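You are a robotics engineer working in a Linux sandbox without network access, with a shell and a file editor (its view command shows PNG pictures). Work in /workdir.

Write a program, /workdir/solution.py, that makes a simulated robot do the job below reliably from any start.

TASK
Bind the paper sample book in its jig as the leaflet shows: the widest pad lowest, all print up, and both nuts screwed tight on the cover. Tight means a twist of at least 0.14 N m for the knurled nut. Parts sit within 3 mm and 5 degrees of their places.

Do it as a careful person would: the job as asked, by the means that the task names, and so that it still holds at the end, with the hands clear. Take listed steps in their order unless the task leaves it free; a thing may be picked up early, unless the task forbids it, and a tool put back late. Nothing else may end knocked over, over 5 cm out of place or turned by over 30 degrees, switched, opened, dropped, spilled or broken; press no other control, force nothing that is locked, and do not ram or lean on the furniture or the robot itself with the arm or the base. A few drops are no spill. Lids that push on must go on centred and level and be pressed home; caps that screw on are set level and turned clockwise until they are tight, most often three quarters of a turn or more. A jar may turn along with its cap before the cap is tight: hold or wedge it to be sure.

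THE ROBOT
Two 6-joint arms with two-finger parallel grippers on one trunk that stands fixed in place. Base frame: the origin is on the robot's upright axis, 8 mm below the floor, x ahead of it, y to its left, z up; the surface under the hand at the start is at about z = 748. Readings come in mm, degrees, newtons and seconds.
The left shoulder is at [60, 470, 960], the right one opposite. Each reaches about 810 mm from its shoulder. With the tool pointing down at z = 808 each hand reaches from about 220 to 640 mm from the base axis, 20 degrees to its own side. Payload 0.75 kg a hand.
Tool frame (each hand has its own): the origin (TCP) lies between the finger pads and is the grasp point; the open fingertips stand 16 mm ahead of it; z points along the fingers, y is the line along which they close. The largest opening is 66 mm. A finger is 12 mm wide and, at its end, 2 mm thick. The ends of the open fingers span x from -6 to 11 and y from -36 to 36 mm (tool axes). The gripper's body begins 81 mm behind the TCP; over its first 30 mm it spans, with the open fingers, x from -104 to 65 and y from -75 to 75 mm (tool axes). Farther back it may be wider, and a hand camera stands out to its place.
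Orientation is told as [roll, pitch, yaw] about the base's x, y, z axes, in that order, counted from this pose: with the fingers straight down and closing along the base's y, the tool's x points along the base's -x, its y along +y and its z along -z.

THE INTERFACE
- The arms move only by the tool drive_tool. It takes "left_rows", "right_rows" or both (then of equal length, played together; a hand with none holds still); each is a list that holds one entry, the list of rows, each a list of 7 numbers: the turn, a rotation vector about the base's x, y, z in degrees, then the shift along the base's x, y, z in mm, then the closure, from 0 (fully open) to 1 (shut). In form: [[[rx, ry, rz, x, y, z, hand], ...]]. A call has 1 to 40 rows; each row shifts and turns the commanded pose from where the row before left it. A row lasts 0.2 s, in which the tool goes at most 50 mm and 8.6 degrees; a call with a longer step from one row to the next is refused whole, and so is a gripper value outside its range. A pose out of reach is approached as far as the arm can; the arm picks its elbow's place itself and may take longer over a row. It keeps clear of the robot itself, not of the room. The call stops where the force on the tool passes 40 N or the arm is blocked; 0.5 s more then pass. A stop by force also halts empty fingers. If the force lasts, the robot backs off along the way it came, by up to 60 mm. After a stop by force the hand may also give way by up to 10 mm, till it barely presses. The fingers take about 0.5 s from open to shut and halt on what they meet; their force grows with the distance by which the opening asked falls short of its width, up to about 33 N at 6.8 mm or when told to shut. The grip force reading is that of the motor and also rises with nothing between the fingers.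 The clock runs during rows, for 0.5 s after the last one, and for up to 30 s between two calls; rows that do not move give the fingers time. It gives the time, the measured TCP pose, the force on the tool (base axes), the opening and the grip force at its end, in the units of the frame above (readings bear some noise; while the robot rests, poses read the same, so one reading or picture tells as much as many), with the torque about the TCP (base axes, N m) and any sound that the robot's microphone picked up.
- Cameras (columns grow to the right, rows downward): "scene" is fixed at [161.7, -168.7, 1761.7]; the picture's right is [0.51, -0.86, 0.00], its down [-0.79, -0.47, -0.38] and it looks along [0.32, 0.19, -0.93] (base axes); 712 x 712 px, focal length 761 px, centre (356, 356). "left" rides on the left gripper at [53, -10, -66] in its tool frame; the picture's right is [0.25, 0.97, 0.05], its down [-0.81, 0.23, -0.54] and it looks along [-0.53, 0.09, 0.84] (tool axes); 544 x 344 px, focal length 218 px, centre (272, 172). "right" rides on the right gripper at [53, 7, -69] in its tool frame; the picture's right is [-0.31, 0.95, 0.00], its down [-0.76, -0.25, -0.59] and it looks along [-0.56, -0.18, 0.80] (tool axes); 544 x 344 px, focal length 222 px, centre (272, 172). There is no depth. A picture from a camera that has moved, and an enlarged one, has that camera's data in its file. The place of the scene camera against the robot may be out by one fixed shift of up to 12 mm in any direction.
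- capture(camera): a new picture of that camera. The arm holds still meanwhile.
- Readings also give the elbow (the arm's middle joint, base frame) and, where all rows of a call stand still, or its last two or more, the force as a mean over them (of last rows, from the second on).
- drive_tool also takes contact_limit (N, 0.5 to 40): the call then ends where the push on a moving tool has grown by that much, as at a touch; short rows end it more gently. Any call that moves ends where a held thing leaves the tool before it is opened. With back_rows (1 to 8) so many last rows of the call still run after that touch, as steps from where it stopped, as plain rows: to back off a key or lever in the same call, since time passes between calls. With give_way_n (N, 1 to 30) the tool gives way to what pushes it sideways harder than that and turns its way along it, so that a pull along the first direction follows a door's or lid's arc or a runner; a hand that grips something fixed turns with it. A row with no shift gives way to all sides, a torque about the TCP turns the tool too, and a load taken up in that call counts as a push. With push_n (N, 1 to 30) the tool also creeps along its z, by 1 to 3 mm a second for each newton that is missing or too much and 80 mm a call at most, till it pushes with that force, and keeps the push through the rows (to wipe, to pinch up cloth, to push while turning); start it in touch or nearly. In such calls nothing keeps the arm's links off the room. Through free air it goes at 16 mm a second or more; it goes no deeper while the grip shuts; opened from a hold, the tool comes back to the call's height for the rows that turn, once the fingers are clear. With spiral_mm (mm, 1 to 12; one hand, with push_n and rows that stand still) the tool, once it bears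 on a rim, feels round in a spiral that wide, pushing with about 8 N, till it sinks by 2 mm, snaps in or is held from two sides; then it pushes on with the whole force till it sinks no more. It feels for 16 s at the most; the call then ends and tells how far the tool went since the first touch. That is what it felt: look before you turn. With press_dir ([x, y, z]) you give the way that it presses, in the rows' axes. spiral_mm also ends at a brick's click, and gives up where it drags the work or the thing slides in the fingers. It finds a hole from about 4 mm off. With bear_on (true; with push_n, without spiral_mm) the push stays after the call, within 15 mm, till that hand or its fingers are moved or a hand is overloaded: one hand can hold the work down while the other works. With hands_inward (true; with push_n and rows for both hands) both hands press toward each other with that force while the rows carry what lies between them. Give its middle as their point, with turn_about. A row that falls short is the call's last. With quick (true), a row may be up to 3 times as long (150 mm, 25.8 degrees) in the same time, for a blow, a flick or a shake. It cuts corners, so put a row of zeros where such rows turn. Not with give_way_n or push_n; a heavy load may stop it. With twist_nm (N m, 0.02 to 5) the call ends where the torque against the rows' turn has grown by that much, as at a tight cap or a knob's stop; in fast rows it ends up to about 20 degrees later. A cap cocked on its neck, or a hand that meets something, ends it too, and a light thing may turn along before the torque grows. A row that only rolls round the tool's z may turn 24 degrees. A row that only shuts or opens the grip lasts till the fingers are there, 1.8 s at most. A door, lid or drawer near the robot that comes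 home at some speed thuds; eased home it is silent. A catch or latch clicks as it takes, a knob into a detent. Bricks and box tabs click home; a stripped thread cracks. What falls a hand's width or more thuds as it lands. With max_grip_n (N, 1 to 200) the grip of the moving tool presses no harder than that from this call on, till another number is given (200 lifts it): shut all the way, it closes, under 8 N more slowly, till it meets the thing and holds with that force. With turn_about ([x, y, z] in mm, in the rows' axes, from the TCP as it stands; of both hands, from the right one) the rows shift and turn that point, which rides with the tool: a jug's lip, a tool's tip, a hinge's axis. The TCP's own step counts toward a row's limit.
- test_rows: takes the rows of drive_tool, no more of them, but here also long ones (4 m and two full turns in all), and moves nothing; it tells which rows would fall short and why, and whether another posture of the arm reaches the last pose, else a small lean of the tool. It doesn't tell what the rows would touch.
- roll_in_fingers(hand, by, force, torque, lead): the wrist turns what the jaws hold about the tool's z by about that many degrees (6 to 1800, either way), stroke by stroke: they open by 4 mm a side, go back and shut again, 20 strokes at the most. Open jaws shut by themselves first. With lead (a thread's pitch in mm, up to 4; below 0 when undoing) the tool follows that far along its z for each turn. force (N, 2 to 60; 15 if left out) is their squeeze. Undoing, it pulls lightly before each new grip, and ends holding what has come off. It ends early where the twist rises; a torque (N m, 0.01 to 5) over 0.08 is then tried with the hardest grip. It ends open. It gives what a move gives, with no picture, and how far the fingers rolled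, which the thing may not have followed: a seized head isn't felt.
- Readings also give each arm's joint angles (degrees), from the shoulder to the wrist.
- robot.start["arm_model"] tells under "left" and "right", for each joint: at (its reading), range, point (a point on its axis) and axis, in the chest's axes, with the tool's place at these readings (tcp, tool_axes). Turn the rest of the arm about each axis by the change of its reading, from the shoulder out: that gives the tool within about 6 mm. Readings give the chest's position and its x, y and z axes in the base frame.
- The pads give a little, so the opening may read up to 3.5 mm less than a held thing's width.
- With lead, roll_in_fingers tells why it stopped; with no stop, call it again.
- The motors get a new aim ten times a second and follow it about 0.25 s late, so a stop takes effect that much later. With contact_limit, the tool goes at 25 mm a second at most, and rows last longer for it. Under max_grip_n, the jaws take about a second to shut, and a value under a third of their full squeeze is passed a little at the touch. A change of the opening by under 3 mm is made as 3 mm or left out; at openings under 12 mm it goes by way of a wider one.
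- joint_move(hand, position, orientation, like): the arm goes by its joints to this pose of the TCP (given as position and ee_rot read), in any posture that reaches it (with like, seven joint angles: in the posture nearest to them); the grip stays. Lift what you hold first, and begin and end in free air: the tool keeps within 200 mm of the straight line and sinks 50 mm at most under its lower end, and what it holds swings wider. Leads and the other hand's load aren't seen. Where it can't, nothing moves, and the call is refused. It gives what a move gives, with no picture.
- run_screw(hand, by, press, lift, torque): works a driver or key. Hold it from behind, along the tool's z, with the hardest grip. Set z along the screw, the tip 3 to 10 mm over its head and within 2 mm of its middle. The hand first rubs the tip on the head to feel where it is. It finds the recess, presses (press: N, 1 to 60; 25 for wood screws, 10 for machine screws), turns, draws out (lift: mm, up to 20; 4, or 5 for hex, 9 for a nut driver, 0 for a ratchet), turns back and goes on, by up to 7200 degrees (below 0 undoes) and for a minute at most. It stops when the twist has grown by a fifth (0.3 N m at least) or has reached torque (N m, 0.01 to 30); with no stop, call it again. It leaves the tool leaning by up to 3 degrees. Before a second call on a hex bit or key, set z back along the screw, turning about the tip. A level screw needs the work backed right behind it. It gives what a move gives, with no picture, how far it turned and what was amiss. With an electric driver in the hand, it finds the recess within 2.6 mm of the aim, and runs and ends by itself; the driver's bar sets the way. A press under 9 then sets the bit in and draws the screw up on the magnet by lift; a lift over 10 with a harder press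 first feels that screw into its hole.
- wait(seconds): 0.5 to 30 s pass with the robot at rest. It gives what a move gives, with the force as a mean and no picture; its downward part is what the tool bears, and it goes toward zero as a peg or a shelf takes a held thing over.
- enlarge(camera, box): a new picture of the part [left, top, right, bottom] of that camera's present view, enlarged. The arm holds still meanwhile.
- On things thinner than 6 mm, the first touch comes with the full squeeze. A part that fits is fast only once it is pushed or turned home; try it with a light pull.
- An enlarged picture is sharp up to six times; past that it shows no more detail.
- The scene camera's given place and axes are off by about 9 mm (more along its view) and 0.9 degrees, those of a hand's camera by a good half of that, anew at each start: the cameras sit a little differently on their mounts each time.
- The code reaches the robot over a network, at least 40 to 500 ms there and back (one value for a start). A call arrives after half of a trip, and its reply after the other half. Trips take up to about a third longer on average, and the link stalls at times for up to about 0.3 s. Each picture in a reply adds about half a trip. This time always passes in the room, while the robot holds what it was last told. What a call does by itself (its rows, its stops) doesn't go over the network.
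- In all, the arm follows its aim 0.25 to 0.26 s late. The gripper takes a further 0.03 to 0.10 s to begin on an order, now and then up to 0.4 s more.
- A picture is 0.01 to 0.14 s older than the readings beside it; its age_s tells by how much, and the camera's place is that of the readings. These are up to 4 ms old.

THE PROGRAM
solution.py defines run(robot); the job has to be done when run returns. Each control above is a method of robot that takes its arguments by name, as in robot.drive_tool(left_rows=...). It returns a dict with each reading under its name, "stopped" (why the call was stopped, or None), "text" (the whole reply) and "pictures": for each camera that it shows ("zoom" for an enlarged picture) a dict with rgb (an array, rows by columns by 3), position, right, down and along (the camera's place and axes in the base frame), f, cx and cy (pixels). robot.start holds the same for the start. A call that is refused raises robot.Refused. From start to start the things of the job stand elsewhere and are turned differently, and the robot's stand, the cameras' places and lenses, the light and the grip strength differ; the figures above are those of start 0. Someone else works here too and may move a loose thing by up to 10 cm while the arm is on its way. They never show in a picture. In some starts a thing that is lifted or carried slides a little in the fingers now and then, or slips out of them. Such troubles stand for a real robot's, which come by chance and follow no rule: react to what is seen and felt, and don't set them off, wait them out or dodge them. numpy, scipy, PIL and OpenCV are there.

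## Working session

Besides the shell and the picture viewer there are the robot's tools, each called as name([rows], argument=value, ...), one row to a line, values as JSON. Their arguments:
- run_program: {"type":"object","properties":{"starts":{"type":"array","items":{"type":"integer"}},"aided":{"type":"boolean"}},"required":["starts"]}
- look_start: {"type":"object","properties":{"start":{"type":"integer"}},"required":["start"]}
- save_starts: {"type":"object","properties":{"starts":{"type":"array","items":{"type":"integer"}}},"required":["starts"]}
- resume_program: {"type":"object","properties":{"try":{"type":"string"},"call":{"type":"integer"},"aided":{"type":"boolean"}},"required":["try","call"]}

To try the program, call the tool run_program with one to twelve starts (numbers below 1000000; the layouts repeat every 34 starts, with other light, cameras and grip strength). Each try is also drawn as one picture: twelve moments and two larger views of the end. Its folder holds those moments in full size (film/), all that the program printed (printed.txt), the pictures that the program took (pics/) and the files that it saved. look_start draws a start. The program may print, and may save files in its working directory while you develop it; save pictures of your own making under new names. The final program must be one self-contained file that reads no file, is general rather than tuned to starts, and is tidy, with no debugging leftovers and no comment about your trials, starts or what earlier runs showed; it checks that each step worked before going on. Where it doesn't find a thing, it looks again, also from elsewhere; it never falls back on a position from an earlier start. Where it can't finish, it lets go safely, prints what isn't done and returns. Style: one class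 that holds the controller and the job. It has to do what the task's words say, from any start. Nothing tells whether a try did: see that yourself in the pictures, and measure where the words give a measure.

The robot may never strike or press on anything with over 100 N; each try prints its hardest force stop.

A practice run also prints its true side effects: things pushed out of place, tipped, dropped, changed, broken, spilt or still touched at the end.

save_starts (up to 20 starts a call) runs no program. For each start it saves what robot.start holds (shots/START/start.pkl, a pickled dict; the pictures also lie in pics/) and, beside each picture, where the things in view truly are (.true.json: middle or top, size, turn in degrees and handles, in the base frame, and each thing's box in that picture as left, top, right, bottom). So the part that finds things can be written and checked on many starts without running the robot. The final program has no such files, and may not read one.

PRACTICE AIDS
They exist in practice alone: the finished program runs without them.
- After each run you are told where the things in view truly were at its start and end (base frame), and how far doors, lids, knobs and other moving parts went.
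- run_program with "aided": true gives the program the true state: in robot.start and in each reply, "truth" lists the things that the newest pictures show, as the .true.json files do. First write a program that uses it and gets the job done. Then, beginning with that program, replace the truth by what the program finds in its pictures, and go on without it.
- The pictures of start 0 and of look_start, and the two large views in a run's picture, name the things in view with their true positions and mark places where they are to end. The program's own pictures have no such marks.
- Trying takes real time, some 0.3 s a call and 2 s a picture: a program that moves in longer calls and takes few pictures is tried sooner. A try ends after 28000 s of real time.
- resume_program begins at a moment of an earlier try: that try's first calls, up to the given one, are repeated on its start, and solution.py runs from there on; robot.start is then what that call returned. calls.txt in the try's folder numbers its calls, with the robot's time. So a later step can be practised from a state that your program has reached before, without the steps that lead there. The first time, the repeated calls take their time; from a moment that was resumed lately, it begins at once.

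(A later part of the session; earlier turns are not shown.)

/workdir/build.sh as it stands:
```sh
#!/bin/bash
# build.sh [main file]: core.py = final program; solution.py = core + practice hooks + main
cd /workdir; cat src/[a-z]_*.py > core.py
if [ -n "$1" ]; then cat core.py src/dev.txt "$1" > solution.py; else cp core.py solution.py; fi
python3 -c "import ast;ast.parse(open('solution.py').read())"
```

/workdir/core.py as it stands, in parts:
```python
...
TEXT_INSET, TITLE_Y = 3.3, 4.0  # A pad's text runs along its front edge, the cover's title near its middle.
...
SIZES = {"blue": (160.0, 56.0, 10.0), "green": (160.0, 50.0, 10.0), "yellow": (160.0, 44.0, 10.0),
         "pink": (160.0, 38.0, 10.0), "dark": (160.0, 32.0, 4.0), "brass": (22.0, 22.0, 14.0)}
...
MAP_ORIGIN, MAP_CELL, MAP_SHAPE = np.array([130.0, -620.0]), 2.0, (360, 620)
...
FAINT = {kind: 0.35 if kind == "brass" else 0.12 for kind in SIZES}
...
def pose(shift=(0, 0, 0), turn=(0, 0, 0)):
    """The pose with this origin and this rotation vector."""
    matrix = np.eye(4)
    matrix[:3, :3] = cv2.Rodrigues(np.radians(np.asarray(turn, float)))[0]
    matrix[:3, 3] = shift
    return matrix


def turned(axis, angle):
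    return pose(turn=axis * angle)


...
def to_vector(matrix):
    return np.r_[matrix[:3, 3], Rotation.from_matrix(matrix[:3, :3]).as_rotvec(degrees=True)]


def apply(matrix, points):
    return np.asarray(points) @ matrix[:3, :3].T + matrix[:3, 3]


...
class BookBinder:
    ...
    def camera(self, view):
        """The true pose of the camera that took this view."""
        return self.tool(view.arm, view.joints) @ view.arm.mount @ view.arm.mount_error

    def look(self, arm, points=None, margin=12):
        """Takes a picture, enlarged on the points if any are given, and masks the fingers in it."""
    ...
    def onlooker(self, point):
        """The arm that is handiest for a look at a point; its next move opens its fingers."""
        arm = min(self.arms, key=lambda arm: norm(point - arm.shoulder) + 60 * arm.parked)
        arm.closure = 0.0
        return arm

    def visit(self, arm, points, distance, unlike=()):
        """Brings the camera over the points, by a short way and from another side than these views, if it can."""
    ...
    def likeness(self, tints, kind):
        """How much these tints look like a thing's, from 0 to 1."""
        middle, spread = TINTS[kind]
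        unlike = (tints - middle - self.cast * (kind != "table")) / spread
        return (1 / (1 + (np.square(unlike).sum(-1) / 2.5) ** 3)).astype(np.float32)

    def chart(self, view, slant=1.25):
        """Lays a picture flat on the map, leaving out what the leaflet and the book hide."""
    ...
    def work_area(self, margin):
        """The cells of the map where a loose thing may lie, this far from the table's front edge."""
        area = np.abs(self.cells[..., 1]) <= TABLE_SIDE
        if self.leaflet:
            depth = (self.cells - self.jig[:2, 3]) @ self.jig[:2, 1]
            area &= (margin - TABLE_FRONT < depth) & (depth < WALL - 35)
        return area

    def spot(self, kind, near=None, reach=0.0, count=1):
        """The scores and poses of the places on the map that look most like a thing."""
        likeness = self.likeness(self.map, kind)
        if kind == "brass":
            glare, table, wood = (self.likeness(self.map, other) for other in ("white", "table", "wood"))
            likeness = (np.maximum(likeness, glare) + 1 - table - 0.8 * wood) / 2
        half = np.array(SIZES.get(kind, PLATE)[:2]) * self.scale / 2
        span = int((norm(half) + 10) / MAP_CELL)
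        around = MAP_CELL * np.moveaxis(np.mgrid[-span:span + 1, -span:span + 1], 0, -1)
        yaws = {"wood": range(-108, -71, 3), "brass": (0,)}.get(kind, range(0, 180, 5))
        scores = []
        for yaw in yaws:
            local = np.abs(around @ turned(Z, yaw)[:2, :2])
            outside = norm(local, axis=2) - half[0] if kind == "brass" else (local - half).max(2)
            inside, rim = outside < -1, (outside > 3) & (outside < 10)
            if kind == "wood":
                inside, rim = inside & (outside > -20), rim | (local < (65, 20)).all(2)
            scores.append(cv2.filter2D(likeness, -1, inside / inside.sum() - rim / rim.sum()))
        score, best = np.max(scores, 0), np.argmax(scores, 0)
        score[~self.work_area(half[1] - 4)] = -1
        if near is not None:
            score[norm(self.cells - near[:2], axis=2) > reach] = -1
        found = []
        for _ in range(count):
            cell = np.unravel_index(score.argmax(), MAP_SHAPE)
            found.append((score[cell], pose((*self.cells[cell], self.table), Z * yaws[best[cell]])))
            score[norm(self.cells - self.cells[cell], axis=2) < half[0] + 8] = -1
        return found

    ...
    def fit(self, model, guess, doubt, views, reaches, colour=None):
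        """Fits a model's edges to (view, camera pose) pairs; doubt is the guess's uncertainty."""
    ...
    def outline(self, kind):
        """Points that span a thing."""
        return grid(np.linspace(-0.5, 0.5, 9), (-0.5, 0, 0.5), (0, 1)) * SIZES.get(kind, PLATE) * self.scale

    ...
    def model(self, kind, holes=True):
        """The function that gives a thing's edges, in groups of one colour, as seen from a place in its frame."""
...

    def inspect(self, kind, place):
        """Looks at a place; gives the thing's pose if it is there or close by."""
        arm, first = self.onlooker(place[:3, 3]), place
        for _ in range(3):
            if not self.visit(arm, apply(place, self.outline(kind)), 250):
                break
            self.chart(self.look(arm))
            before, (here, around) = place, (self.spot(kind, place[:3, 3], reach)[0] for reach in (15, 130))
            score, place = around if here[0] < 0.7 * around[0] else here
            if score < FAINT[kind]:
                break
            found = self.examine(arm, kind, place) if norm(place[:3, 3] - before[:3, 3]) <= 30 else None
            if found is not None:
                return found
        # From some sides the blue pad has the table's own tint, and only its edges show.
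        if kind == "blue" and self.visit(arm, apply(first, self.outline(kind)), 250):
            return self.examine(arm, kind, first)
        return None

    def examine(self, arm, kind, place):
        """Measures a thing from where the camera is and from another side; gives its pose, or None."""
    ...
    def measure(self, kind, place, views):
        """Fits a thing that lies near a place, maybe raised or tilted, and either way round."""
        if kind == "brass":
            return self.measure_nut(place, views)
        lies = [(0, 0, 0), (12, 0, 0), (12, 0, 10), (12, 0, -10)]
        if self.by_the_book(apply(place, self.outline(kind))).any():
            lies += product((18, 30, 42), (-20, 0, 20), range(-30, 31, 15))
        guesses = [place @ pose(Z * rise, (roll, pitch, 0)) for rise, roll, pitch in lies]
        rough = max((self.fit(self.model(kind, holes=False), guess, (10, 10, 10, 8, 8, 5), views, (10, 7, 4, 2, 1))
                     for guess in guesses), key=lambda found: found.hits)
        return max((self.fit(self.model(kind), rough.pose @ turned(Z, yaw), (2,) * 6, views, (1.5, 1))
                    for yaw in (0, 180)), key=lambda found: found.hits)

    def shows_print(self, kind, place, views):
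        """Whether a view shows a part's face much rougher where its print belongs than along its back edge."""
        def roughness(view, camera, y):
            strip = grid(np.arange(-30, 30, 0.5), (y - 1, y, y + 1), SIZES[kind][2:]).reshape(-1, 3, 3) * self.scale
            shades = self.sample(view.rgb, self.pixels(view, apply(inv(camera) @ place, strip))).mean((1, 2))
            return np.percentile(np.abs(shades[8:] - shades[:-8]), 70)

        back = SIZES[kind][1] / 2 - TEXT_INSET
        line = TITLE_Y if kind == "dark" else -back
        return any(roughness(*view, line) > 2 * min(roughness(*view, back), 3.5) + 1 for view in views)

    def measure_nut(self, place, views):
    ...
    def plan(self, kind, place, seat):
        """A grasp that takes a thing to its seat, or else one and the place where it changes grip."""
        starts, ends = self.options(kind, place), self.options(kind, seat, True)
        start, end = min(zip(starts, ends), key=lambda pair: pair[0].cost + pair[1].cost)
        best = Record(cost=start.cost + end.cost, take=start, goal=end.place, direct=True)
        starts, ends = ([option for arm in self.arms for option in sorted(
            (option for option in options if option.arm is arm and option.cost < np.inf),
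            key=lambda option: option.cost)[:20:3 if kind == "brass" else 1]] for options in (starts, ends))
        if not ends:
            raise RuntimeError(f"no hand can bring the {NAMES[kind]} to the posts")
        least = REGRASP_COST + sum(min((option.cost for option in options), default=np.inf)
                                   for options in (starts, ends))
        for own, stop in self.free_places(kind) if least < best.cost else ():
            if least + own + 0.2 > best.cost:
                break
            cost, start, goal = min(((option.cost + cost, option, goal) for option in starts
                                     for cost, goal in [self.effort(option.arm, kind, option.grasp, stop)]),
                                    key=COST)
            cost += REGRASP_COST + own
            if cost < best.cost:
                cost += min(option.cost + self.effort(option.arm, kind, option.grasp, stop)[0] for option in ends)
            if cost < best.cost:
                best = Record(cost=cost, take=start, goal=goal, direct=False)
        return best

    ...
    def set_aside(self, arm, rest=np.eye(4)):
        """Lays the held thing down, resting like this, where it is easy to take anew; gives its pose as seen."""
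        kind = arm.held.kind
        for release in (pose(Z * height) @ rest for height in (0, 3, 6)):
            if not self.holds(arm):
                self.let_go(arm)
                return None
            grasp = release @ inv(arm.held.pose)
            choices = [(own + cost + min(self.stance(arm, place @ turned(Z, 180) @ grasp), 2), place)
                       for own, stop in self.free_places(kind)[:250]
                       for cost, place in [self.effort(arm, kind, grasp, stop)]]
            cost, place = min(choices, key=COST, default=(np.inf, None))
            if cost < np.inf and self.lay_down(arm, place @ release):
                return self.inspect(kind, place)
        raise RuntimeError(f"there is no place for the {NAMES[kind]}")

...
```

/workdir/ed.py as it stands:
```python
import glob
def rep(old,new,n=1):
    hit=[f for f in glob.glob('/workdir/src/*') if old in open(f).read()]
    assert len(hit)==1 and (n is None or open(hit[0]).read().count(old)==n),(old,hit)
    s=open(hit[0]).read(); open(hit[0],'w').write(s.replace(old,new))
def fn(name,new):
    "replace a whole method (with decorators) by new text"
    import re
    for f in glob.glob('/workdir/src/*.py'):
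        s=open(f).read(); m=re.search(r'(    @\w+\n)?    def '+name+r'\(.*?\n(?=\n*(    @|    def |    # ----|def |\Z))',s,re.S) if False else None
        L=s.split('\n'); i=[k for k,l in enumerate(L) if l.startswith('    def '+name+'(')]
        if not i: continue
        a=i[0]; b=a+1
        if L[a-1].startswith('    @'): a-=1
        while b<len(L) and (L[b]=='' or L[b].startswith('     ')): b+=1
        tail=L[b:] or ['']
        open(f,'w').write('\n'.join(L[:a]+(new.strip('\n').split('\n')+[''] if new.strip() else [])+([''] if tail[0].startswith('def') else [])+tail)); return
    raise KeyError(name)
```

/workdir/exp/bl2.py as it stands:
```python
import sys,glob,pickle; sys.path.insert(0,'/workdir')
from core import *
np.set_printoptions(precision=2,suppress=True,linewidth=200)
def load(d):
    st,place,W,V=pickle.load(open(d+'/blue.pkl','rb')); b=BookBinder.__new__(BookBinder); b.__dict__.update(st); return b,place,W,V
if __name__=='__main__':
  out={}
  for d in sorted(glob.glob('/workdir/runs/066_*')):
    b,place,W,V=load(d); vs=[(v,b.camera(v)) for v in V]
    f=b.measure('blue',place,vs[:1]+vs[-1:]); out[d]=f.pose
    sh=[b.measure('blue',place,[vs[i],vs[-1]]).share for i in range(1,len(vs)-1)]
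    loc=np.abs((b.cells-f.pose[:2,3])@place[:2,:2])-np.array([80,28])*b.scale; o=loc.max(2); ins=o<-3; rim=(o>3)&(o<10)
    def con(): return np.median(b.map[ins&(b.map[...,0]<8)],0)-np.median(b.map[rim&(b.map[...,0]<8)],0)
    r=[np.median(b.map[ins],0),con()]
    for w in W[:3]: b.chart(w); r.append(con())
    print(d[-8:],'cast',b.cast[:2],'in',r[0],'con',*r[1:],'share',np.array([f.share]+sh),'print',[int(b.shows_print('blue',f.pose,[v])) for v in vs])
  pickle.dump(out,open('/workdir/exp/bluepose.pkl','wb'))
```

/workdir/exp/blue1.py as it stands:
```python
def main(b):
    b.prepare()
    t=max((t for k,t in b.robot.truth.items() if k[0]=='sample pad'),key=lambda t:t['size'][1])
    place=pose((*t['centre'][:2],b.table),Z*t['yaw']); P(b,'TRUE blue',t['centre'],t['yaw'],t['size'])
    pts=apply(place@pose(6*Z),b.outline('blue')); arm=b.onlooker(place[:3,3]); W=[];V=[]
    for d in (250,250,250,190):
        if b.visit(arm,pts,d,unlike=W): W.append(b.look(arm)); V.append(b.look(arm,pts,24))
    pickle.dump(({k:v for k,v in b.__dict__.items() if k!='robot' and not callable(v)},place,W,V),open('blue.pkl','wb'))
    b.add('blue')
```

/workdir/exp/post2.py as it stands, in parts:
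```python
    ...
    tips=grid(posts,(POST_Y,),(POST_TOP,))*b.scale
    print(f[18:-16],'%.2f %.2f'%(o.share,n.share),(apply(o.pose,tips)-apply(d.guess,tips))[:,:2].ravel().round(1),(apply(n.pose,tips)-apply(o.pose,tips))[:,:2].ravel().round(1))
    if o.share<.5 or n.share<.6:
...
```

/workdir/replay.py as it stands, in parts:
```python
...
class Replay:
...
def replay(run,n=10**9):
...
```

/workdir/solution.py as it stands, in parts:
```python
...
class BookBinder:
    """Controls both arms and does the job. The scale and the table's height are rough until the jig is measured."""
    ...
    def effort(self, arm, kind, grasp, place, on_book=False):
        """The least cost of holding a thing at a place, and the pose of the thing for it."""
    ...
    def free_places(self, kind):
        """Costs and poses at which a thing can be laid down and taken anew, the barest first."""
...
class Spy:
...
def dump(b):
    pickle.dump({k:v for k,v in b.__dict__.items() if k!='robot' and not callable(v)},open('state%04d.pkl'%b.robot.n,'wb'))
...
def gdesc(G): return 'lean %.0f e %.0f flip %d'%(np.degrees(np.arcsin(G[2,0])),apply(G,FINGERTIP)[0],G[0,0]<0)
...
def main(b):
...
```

View /workdir/pics/a.png

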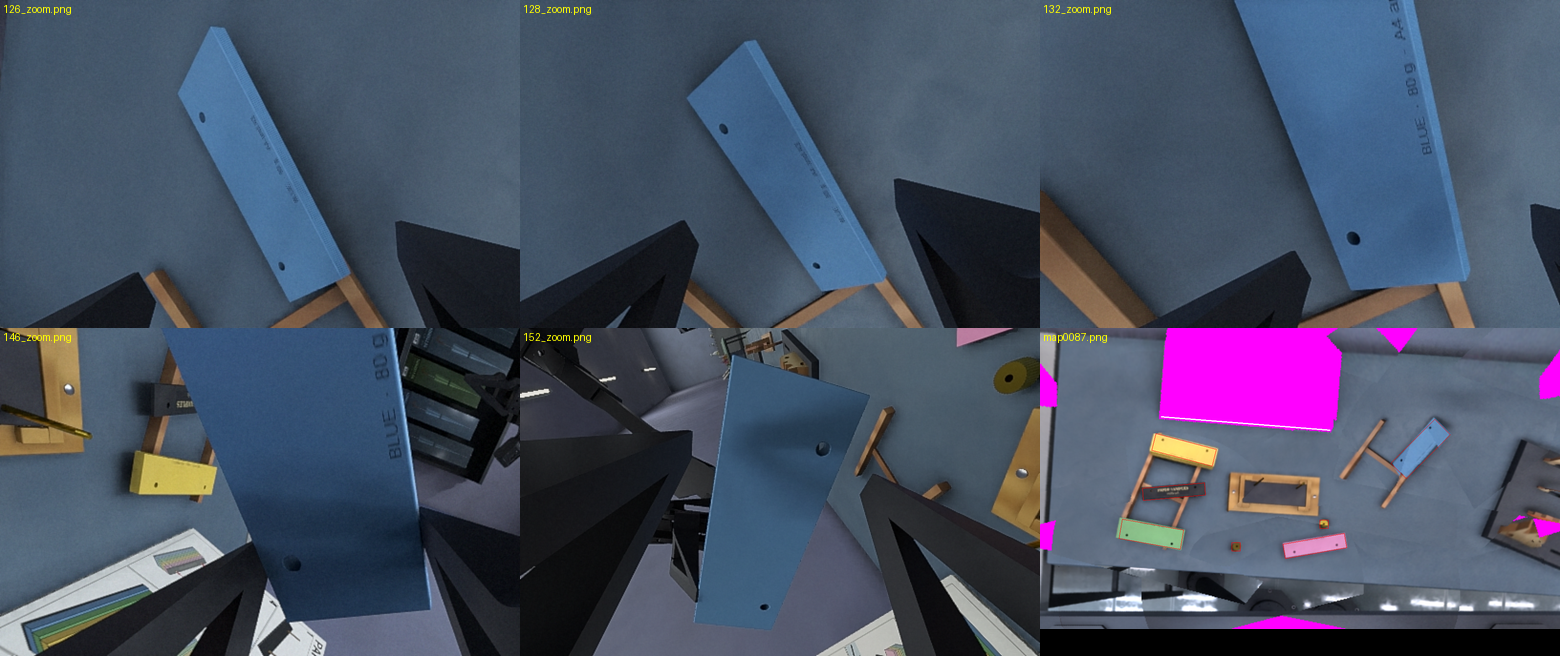

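```bash
cd /workdir && cat > exp/bl3.py <<'E'
from bl2 import *
b,place,W,V=load('/workdir/runs/066_start56'); vs=[(v,b.camera(v)) for v in V]
for pair in ((0,3),(1,3),(2,3),(0,1)):
    views=[vs[i] for i in pair]; print(pair)
    for lie in [(0,0,0),(12,0,0),(12,0,10),(12,0,-10),(8,12,0),(8,-12,0),(10,22,0),(10,-22,0)]:
        g=place@pose(Z*lie[0],(lie[1],lie[2],0))
        r=b.fit(b.model('blue',holes=False),g,(10,10,10,8,8,5),views,(10,7,4,2,1))
        f=max((b.fit(b.model('blue'),r.pose@turned(Z,y),(2,)*6,views,(1.5,1)) for y in (0,180)),key=lambda f:f.hits)
        f2=max((b.fit(b.model('blue'),r.pose@turned(Z,y),(4,)*6,views,(4,2.5,1.5,1)) for y in (0,180)),key=lambda f:f.hits)
        print('  ',lie,'%.2f'%r.share,to_vector(inv(place)@r.pose),'| %.2f'%f.share,int(b.shows_print('blue',f.pose,views)),'| %.2f'%f2.share,to_vector(inv(place)@f2.pose),int(b.shows_print('blue',f2.pose,views)))
E
cd exp && python3 bl3.py
```

```text
(0, 3)
   (0, 0, 0) 0.59 [ -1.67  -3.32   7.92 -17.04   0.22  -0.39] | 0.67 0 | 0.56 [ -1.79  -2.94   8.17 -15.89   0.12  -0.39] 0
   (12, 0, 0) 0.59 [ -1.67  -3.32   7.92 -17.04   0.22  -0.39] | 0.67 0 | 0.56 [ -1.78  -2.94   8.16 -15.89   0.13  -0.38] 0
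   (12, 0, 10) 0.59 [ -1.67  -3.32   7.92 -17.04   0.24  -0.39] | 0.67 0 | 0.56 [ -1.78  -2.94   8.16 -15.89   0.13  -0.39] 0
   (12, 0, -10) 0.59 [ -1.67  -3.32   7.92 -17.04   0.23  -0.39] | 0.67 0 | 0.56 [ -1.78  -2.94   8.17 -15.89   0.12  -0.39] 0
   (8, 12, 0) 0.37 [-2.02 -0.63  3.76  7.24 -0.12 -0.4 ] | 0.36 0 | 0.64 [ -1.72  -2.9    7.45 -16.25   0.49  -0.31] 0
   (8, -12, 0) 0.59 [ -1.67  -3.32   7.92 -17.05   0.23  -0.39] | 0.67 0 | 0.56 [ -1.78  -2.94   8.16 -15.89   0.13  -0.39] 0
   (10, 22, 0) 0.38 [-1.92 -0.58  4.05  7.37 -0.26 -0.38] | 0.34 0 | 0.40 [ -0.93  -1.89   0.77   0.25   6.02 179.5 ] 0
   (10, -22, 0) 1.00 [ -1.79  -2.36  11.87 -28.5    0.25  -0.38] | 0.95 1 | 0.95 [ -1.78  -2.39  11.87 -28.57   0.28  -0.37] 1
(1, 3)
   (0, 0, 0) 0.69 [ -2.33  -3.31   7.85 -17.13   0.05  -0.46] | 0.73 1 | 0.67 [ -2.14  -2.93   7.73 -16.33  -0.33  -0.61] 1
   (12, 0, 0) 0.69 [ -2.33  -3.31   7.85 -17.13   0.05  -0.46] | 0.73 1 | 0.67 [ -2.14  -2.93   7.73 -16.33  -0.33  -0.61] 1
   (12, 0, 10) 0.69 [ -2.33  -3.31   7.84 -17.13   0.05  -0.46] | 0.73 1 | 0.67 [ -2.14  -2.93   7.73 -16.32  -0.33  -0.61] 1
   (12, 0, -10) 0.69 [ -2.33  -3.31   7.85 -17.13   0.05  -0.46] | 0.73 1 | 0.67 [ -2.14  -2.93   7.73 -16.33  -0.33  -0.61] 1
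   (8, 12, 0) 0.69 [ -2.33  -3.31   7.85 -17.12   0.05  -0.46] | 0.73 1 | 0.67 [ -2.14  -2.93   7.73 -16.33  -0.33  -0.61] 1
   (8, -12, 0) 0.69 [ -2.33  -3.31   7.85 -17.13   0.05  -0.46] | 0.73 1 | 0.67 [ -2.14  -2.93   7.73 -16.33  -0.33  -0.61] 1
   (10, 22, 0) 0.69 [ -2.33  -3.31   7.85 -17.12   0.05  -0.46] | 0.73 1 | 0.67 [ -2.14  -2.93   7.73 -16.33  -0.33  -0.61] 1
   (10, -22, 0) 1.00 [ -1.9   -2.31  11.87 -28.38   0.21  -0.38] | 0.96 1 | 0.96 [ -1.89  -2.34  11.87 -28.45   0.23  -0.38] 1
(2, 3)
   (0, 0, 0) 0.77 [ -1.56  -3.72   8.75 -17.35   0.41  -0.27] | 0.70 0 | 0.70 [ -1.75  -3.67   8.76 -17.24   0.6   -0.19] 0
   (12, 0, 0) 0.77 [ -1.57  -3.71   8.74 -17.34   0.43  -0.26] | 0.70 0 | 0.70 [ -1.74  -3.67   8.76 -17.24   0.6   -0.19] 0
   (12, 0, 10) 0.77 [ -1.56  -3.72   8.76 -17.35   0.42  -0.27] | 0.70 0 | 0.70 [ -1.74  -3.67   8.76 -17.24   0.6   -0.19] 0
   (12, 0, -10) 0.77 [ -1.56  -3.72   8.76 -17.35   0.4   -0.28] | 0.70 0 | 0.70 [ -1.75  -3.67   8.76 -17.24   0.6   -0.19] 0
   (8, 12, 0) 0.77 [ -1.57  -3.71   8.73 -17.34   0.43  -0.26] | 0.70 0 | 0.70 [ -1.74  -3.67   8.76 -17.24   0.6   -0.19] 0
   (8, -12, 0) 0.77 [ -1.58  -3.72   8.74 -17.35   0.44  -0.26] | 0.70 0 | 0.70 [ -1.74  -3.67   8.76 -17.24   0.6   -0.19] 0
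   (10, 22, 0) 0.36 [ 0.38  4.    4.35 41.8  -0.7  -0.33] | 0.32 0 | 0.32 [  0.53   4.36   2.4   -0.06 -62.76 168.24] 0
   (10, -22, 0) 0.77 [ -1.55  -3.73   8.76 -17.35   0.4   -0.28] | 0.70 0 | 0.70 [ -1.75  -3.67   8.76 -17.24   0.59  -0.19] 0
(0, 1)
   (0, 0, 0) 0.83 [ -2.07  -2.93   9.15 -16.27  -0.2   -0.45] | 0.70 0 | 0.71 [ -1.95  -2.9    8.98 -15.95  -0.08  -0.43] 0
   (12, 0, 0) 0.83 [ -2.07  -2.93   9.12 -16.21  -0.2   -0.45] | 0.70 0 | 0.71 [ -1.95  -2.9    8.98 -15.95  -0.08  -0.43] 0
   (12, 0, 10) 0.83 [ -2.07  -2.93   9.13 -16.24  -0.2   -0.45] | 0.70 0 | 0.70 [ -1.95  -2.9    8.98 -15.96  -0.08  -0.43] 0
   (12, 0, -10) 0.83 [ -2.07  -2.93   9.13 -16.22  -0.21  -0.45] | 0.70 0 | 0.70 [ -1.95  -2.9    8.98 -15.96  -0.08  -0.43] 0
   (8, 12, 0) 0.83 [ -2.07  -2.93   9.12 -16.23  -0.2   -0.45] | 0.70 0 | 0.71 [ -1.95  -2.9    8.98 -15.96  -0.08  -0.43] 0
   (8, -12, 0) 0.83 [ -2.07  -2.93   9.16 -16.27  -0.21  -0.45] | 0.70 0 | 0.71 [ -1.95  -2.9    8.98 -15.95  -0.08  -0.43] 0
   (10, 22, 0) 0.83 [ -2.06  -2.93   9.09 -16.17  -0.17  -0.44] | 0.70 0 | 0.70 [ -1.95  -2.9    8.98 -15.95  -0.08  -0.43] 0
   (10, -22, 0) 0.83 [ -2.07  -2.95   9.49 -16.77  -0.33  -0.48] | 0.70 0 | 0.70 [ -1.95  -2.9    8.98 -15.96  -0.08  -0.43] 0
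```

```bash
cd /workdir && cat > exp/bl4.py <<'E'
from bl2 import *
PO=pickle.load(open('/workdir/exp/bluepose.pkl','rb')); D=[]
for d in sorted(PO):
    b,place,W,V=load(d); maps=[b.map.copy()]
    for w in W[:3]: b.chart(w); maps.append(b.map.copy())
    D.append((d,b,apply(PO[d],Z*9),maps))
def score(b,L,band=99,rimw=(3,10),L2=None):
    half=np.array(SIZES['blue'][:2])*b.scale/2; span=int((norm(half)+10)/MAP_CELL); around=MAP_CELL*np.moveaxis(np.mgrid[-span:span+1,-span:span+1],0,-1); S=[]
    for yaw in range(0,180,5):
        local=np.abs(around@turned(Z,yaw)[:2,:2]); o=(local-half).max(2); ins,rim=(o<-1)&(o>-band),(o>rimw[0])&(o<rimw[1])
        S.append(cv2.filter2D(L.astype(np.float32),-1,ins/ins.sum()-rim/rim.sum()))
    s=np.max(S,0); s[~b.work_area(half[1]-4)]=-1; return s
def rel(b,w,sig,sc,off=.5):
    lb=b.likeness(b.map,'blue'); plain=np.minimum(2*np.maximum(lb,b.likeness(b.map,'table')),1)
    f=(b.map@np.array(w,np.float32)); loc=cv2.GaussianBlur(f*plain,(0,0),sig)/(cv2.GaussianBlur(plain,(0,0),sig)+1e-3)
    return lb,plain*np.clip(off+(f-loc)/sc,0,1)
M={'old':lambda b:score(b,b.likeness(b.map,'blue'))}
for w in ((-1,-1,1),(-1,-1,.5)):
  for sig in (6,15):
    for sc,off in ((.1,.5),(.1,0),(.05,0)):
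        M['rel %s %d %.2f %.1f'%(w,sig,sc,off)]=lambda b,a=(w,sig,sc,off):score(b,rel(b,*a)[1],99 if a[1]>10 else 10)
if __name__=='__main__':
  for k,f in M.items():
    R=[]
    for d,b,c,maps in D:
        for m in maps[:3]:
            b.map=m; s=f(b); r=norm(b.cells-c[:2],axis=2); R.append((s[r<9].max(),s[r>60].max(),r.flat[np.where(r<60,s,-1).argmax()]))
    R=np.array(R); print(k,'true',np.sort(R[:,0])[:4],'false',np.sort(R[:,1])[-3:],'margin',np.sort(R[:,0]-R[:,1])[:4],'err',np.sort(R[:,2])[-3:])
E
cd exp && time python3 bl4.py
```

```text
old true [0.15 0.15 0.23 0.32] false [0.51 0.51 0.54] margin [-0.16 -0.15 -0.08  0.  ] err [ 8.3   8.92 53.52]
rel (-1, -1, 1) 6 0.10 0.5 true [0.62 0.65 0.66 0.72] false [0.52 0.52 0.58] margin [0.16 0.2  0.2  0.26] err [ 8.24  8.92 10.93]
rel (-1, -1, 1) 6 0.10 0.0 true [0.44 0.45 0.51 0.53] false [0.46 0.46 0.49] margin [0.04 0.13 0.13 0.15] err [ 8.24  8.92 10.93]
rel (-1, -1, 1) 6 0.05 0.0 true [0.63 0.66 0.66 0.69] false [0.49 0.51 0.53] margin [0.19 0.23 0.24 0.25] err [ 8.24  8.92 10.93]
rel (-1, -1, 1) 15 0.10 0.5 true [0.67 0.69 0.74 0.75] false [0.69 0.69 0.69] margin [0.07 0.09 0.12 0.13] err [ 8.24  8.92 10.43]
rel (-1, -1, 1) 15 0.10 0.0 true [0.46 0.73 0.74 0.74] false [0.6  0.62 0.64] margin [0.07 0.16 0.16 0.17] err [ 8.92  8.96 10.93]
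rel (-1, -1, 1) 15 0.05 0.0 true [0.71 0.73 0.74 0.75] false [0.69 0.69 0.71] margin [0.03 0.08 0.12 0.14] err [ 8.24  8.92 10.43]
rel (-1, -1, 0.5) 6 0.10 0.5 true [0.33 0.6  0.62 0.65] false [0.48 0.5  0.55] margin [-0.09  0.13  0.23  0.23] err [ 8.24  8.92 10.93]
rel (-1, -1, 0.5) 6 0.10 0.0 true [0.13 0.33 0.38 0.45] false [0.43 0.44 0.45] margin [-0.04  0.02  0.11  0.13] err [ 8.24  8.92 10.93]
rel (-1, -1, 0.5) 6 0.05 0.0 true [0.22 0.58 0.61 0.64] false [0.48 0.5  0.5 ] margin [-0.1   0.17  0.24  0.25] err [ 8.24  8.92 10.93]
rel (-1, -1, 0.5) 15 0.10 0.5 true [0.26 0.66 0.71 0.74] false [0.6 0.6 0.6] margin [-0.32  0.11  0.15  0.16] err [ 8.24  8.92 10.43]
rel (-1, -1, 0.5) 15 0.10 0.0 true [0.07 0.68 0.7  0.71] false [0.52 0.52 0.52] margin [-0.15  0.21  0.23  0.25] err [ 8.96 10.93 43.78]
rel (-1, -1, 0.5) 15 0.05 0.0 true [0.12 0.71 0.74 0.75] false [0.64 0.64 0.64] margin [-0.3   0.13  0.13  0.14] err [ 8.92 10.93 58.79]
real	2m7.424s
user	2m7.247s
sys	0m0.396s
```

```bash
cd /workdir && cat > exp/bl5.py <<'E'
from bl4 import *
w=(-1,-1,1); M={}
for sig,sc in ((6,.05),(10,.07)):
  for band in (10,20):
    M['max %d %d'%(sig,band)]=lambda b,sig=sig,sc=sc,band=band:score(b,np.maximum(*rel(b,w,sig,sc,0)),band)
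    M['mean %d %d'%(sig,band)]=lambda b,sig=sig,sc=sc,band=band:score(b,sum(rel(b,w,sig,sc,0))/2,band)
for k,f in list(M.items())[int(sys.argv[1])::2]:
    R=[]
    for d,b,c,maps in D:
        for m in maps[:3]:
            b.map=m; s=f(b); r=norm(b.cells-c[:2],axis=2); R.append((s[r<9].max(),s[r>60].max(),r.flat[np.where(r<60,s,-1).argmax()]))
    R=np.array(R); print(k,'true',np.sort(R[:,0])[:4],'false',np.sort(R[:,1])[-3:],'ratio',np.sort(R[:,0]/R[:,1])[:6],'err',np.sort(R[:,2])[-3:])
E
cd exp && (OMP_NUM_THREADS=1 python3 bl5.py 0 > /tmp/a0 & OMP_NUM_THREADS=1 python3 bl5.py 1 > /tmp/a1; wait; cat /tmp/a0 /tmp/a1)
```

```text
max 6 10 true [0.61 0.62 0.64 0.65] false [0.49 0.5  0.55] ratio [1.3  1.48 1.5  1.63 1.65 1.67] err [ 8.24  8.92 10.93]
max 6 20 true [0.53 0.53 0.53 0.65] false [0.5  0.51 0.56] ratio [1.23 1.27 1.3  1.57 1.63 1.66] err [ 8.24  8.92 10.93]
max 10 10 true [0.64 0.66 0.66 0.67] false [0.5  0.5  0.53] ratio [1.43 1.52 1.56 1.58 1.59 1.61] err [ 8.24  8.92 10.93]
max 10 20 true [0.62 0.62 0.64 0.66] false [0.53 0.54 0.55] ratio [1.36 1.36 1.37 1.5  1.52 1.54] err [ 8.24  8.92 10.93]
mean 6 10 true [0.5  0.5  0.53 0.54] false [0.48 0.49 0.51] ratio [1.48 1.5  1.53 1.54 1.62 1.65] err [ 8.24  8.92 10.93]
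mean 6 20 true [0.43 0.44 0.46 0.47] false [0.46 0.47 0.5 ] ratio [1.33 1.36 1.4  1.42 1.43 1.57] err [ 8.24  8.92 10.93]
mean 10 10 true [0.52 0.53 0.53 0.53] false [0.49 0.5  0.52] ratio [1.44 1.44 1.55 1.56 1.6  1.6 ] err [ 8.92  8.96 10.93]
mean 10 20 true [0.51 0.51 0.51 0.52] false [0.5  0.5  0.54] ratio [1.42 1.42 1.46 1.47 1.47 1.56] err [ 8.24  8.92 10.93]
```

```bash
cd /workdir && cat > exp/bl6.py <<'E'
import sys; sys.path.insert(0,'/workdir'); import replay as R, numpy as np, time
S,b=R.replay('/workdir/runs/066_start56',130) if 0 else (None,None)
import solution as S
from solution import *
import os; os.makedirs('/tmp/rp',exist_ok=True); os.chdir('/tmp/rp'); S.LOG[0]=open('log.txt','w')
b=S.BookBinder(S.Spy(R.Replay('/workdir/runs/066_start56')))
try: S.main(b)
except RuntimeError as e: print(e)
S.dump(b)
arm=[a for a in b.arms if a.held][0]; grasp=inv(arm.held.pose); print(arm.name,gdesc(grasp))
F=b.free_places('blue'); print(len(F),[round(F[i][0],2) for i in (0,100,249,500,1000) if i<len(F)])
t=time.time(); C=[b.effort(arm,'blue',grasp,p)[0] for _,p in F]; print(time.time()-t)
ok=[i for i,c in enumerate(C) if c<np.inf]; print(len(ok))
for i in ok[:25]: print(i,'%.2f %.2f'%(F[i][0],C[i]),to_vector(F[i][1]))
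E
python3 exp/bl6.py
```

```text
there is no place for the blue pad
left lean 10 e -44 flip 1
3026 [np.float64(0.0), np.float64(0.05), np.float64(0.12), np.float64(0.24), np.float64(0.44)]
0.358384370803833
568
481 0.23 0.46 [640.   400.   741.42   0.     0.    -3.68]
649 0.30 0.08 [600.   400.   741.42   0.     0.    -3.68]
832 0.38 0.07 [360.   175.   741.42   0.     0.    56.32]
860 0.39 0.09 [360.   225.   741.42   0.     0.    -3.68]
880 0.40 0.06 [340.   150.   741.42  -0.    -0.   -93.68]
911 0.41 0.18 [620.   400.   741.42   0.     0.    -3.68]
916 0.41 1.26 [360.   200.   741.42   0.     0.    26.32]
925 0.41 0.05 [360.   175.   741.42  -0.    -0.   -93.68]
996 0.44 0.10 [580.   400.   741.42   0.     0.   -33.68]
1001 0.44 0.13 [ 360.    200.    741.42   -0.     -0.   -153.68]
1126 0.50 0.21 [360.   225.   741.42   0.     0.   176.32]
1150 0.50 0.12 [340.   150.   741.42   0.     0.    56.32]
1162 0.52 0.77 [360.   175.   741.42   0.     0.    86.32]
1176 0.53 0.24 [320.   175.   741.42   0.     0.    86.32]
1193 0.56 0.15 [340.   175.   741.42   0.     0.    56.32]
1205 0.57 0.10 [ 360.    175.    741.42   -0.     -0.   -123.68]
1224 0.60 0.86 [580.   400.   741.42   0.     0.    -3.68]
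1244 0.62 0.06 [360.   150.   741.42   0.     0.    56.32]
1248 0.62 0.10 [340.   150.   741.42   0.     0.    86.32]
1250 0.62 1.98 [560.   400.   741.42   0.     0.   146.32]
1256 0.63 0.14 [320.   125.   741.42   0.     0.    86.32]
1272 0.65 0.36 [300.   175.   741.42   0.     0.    86.32]
1278 0.66 0.07 [ 340.    175.    741.42   -0.     -0.   -123.68]
1281 0.66 0.13 [340.   175.   741.42   0.     0.    86.32]
1292 0.67 0.06 [320.   150.   741.42  -0.    -0.   -93.68]
```

```bash
cd /workdir && python3 - <<'E'
from ed import *
rep("self.free_places(kind)[:250]","self.free_places(kind)")
fn('inspect','''    def inspect(self, kind, place):
        """Looks at a place; gives the thing's pose if it is there or close by."""
        arm = self.onlooker(place[:3, 3])
        for _ in range(3):
            if not self.visit(arm, apply(place, self.outline(kind)), 250):
                return None
            self.chart(self.look(arm))
            before, (here, around) = place, (self.spot(kind, place[:3, 3], reach)[0] for reach in (15, 130))
            score, place = around if here[0] < 0.7 * around[0] else here
            if score < FAINT[kind]:
                return None
            found = self.examine(arm, kind, place) if norm(place[:3, 3] - before[:3, 3]) <= 30 else None
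            if found is not None:
                return found
        return None
''')
rep("""        lies = [(0, 0, 0), (12, 0, 0), (12, 0, 10), (12, 0, -10)]
""","""        lies = [(0, 0, 0), (12, 0, 10), (12, 0, -10), *product((12,), (0, -20, 20, -35, 35), (0,))]
""")
rep("""        line = TITLE_Y if kind == "dark" else -back
        return any(roughness(*view, line) > 2 * min(roughness(*view, back), 3.5) + 1 for view in views)
""","""        lines = (TITLE_Y,) if kind == "dark" else (-back, 2 - back, 4 - back)
        return any(roughness(*view, line) > 2 * min(roughness(*view, back), 3.5) + 1
                   for view, line in product(views, lines))
""")
rep('''    def spot(self, kind, near=None, reach=0.0, count=1):
        """The scores and poses of the places on the map that look most like a thing."""
        likeness = self.likeness(self.map, kind)
        if kind == "brass":
            glare, table, wood = (self.likeness(self.map, other) for other in ("white", "table", "wood"))
            likeness = (np.maximum(likeness, glare) + 1 - table - 0.8 * wood) / 2
        half =''','''    def evidence(self, kind):
        """How much each cell of the map speaks for a thing."""
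        likeness, table = (self.likeness(self.map, other) for other in (kind, "table"))
        if kind == "brass":
            glare, wood = (self.likeness(self.map, other) for other in ("white", "wood"))
            return (np.maximum(likeness, glare) + 1 - table - 0.8 * wood) / 2
        if kind == "blue":  # This pad may be only a little lighter and bluer than the table right beside it.
            plain, shade = np.minimum(2 * np.maximum(likeness, table), 1), self.map @ np.float32([-1, -1, 1])
            total, weight = (cv2.GaussianBlur(layer, (0, 0), 10) for layer in (shade * plain, plain))
            return np.maximum(likeness, plain * np.clip((shade - total / (weight + 0.001)) / 0.07, 0, 1))
        return likeness

    def spot(self, kind, near=None, reach=0.0, count=1):
        """The scores and poses of the places on the map that look most like a thing."""
        evidence, border = self.evidence(kind), {"wood": 20, "blue": 10}.get(kind, np.inf)
        half =''')
rep('''            inside, rim = outside < -1, (outside > 3) & (outside < 10)
            if kind == "wood":
                inside, rim = inside & (outside > -20), rim | (local < (65, 20)).all(2)
            scores.append(cv2.filter2D(likeness, -1,''','''            inside, rim = (-border < outside) & (outside < -1), (3 < outside) & (outside < 10)
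            if kind == "wood":
                rim |= (local < (65, 20)).all(2)
            scores.append(cv2.filter2D(evidence, -1,''')
E
./build.sh exp/blue1.py; cat > exp/bl7.py <<'E'
from bl2 import *
PO=pickle.load(open('/workdir/exp/bluepose.pkl','rb'))
for d in sorted(PO):
    b,place,W,V=load(d); vs=[(v,b.camera(v)) for v in V]; f=b.spot('blue',count=3); o=[]
    for w,v in zip(W[:3],vs):
        b.chart(w); s,p=b.spot('blue',f[0][1][:3,3],15)[0]; m=b.measure('blue',p,[v,vs[-1]]); o.append('%.2f/%.2f/%d'%(s,m.share,b.shows_print('blue',m.pose,[v,vs[-1]])))
    print(d[-8:],[(round(float(s),2),int(norm((p-PO[d])[:2,3]))) for s,p in f],*o)
E
cd exp; time python3 bl7.py
```

```text
_start13 [(0.9, 1), (0.43, 686), (0.39, 601)] 0.91/0.99/1 0.89/0.99/1 0.90/0.97/1
_start23 [(0.85, 2), (0.49, 403), (0.47, 128)] 0.91/0.91/1 0.92/0.87/1 0.95/0.90/1
_start28 [(0.92, 4), (0.43, 249), (0.41, 572)] 0.90/0.99/1 0.91/0.99/1 0.91/0.98/1
start349 [(0.82, 0), (0.44, 392), (0.4, 510)] 0.82/0.88/1 0.87/0.95/1 0.85/0.93/1
start506 [(0.69, 11), (0.42, 636), (0.42, 163)] 0.74/0.95/1 0.70/0.96/1 0.83/0.99/1
start519 [(0.9, 0), (0.37, 499), (0.37, 884)] 0.91/0.93/1 0.90/0.84/1 0.93/0.93/1
start524 [(0.88, 2), (0.47, 710), (0.45, 328)] 0.88/0.94/1 0.67/0.95/1 0.67/0.95/1
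start526 [(0.66, 1), (0.43, 575), (0.41, 655)] 0.91/1.00/1 0.84/0.99/1 0.80/1.00/1
start528 [(0.81, 4), (0.44, 714), (0.43, 403)] 0.87/0.94/1 0.91/0.94/1 0.91/0.95/1
_start56 [(0.78, 4), (0.43, 372), (0.42, 494)] 0.70/0.95/1 0.86/0.96/1 0.74/0.96/1
_start64 [(0.64, 1), (0.41, 446), (0.4, 329)] 0.86/0.99/1 0.79/0.97/1 0.82/0.94/1
real	0m23.268s
user	0m22.425s
sys	0m0.764s
```

```bash
cd /workdir && ./build.sh && awk 'length>120' solution.py | wc -l && cp -r src src_067 && python3 -m pyflakes solution.py 2>&1 | head; du -sh runs; df -h /workdir | tail -1; free -g | head -2
```

```text
0
python3.13: No module named pyflakes
3.6G	runs
/dev/vda        252G  5.6G   76G   7% /
               total        used        free      shared  buff/cache   available
Mem:               3           0           2           0           0           3
```

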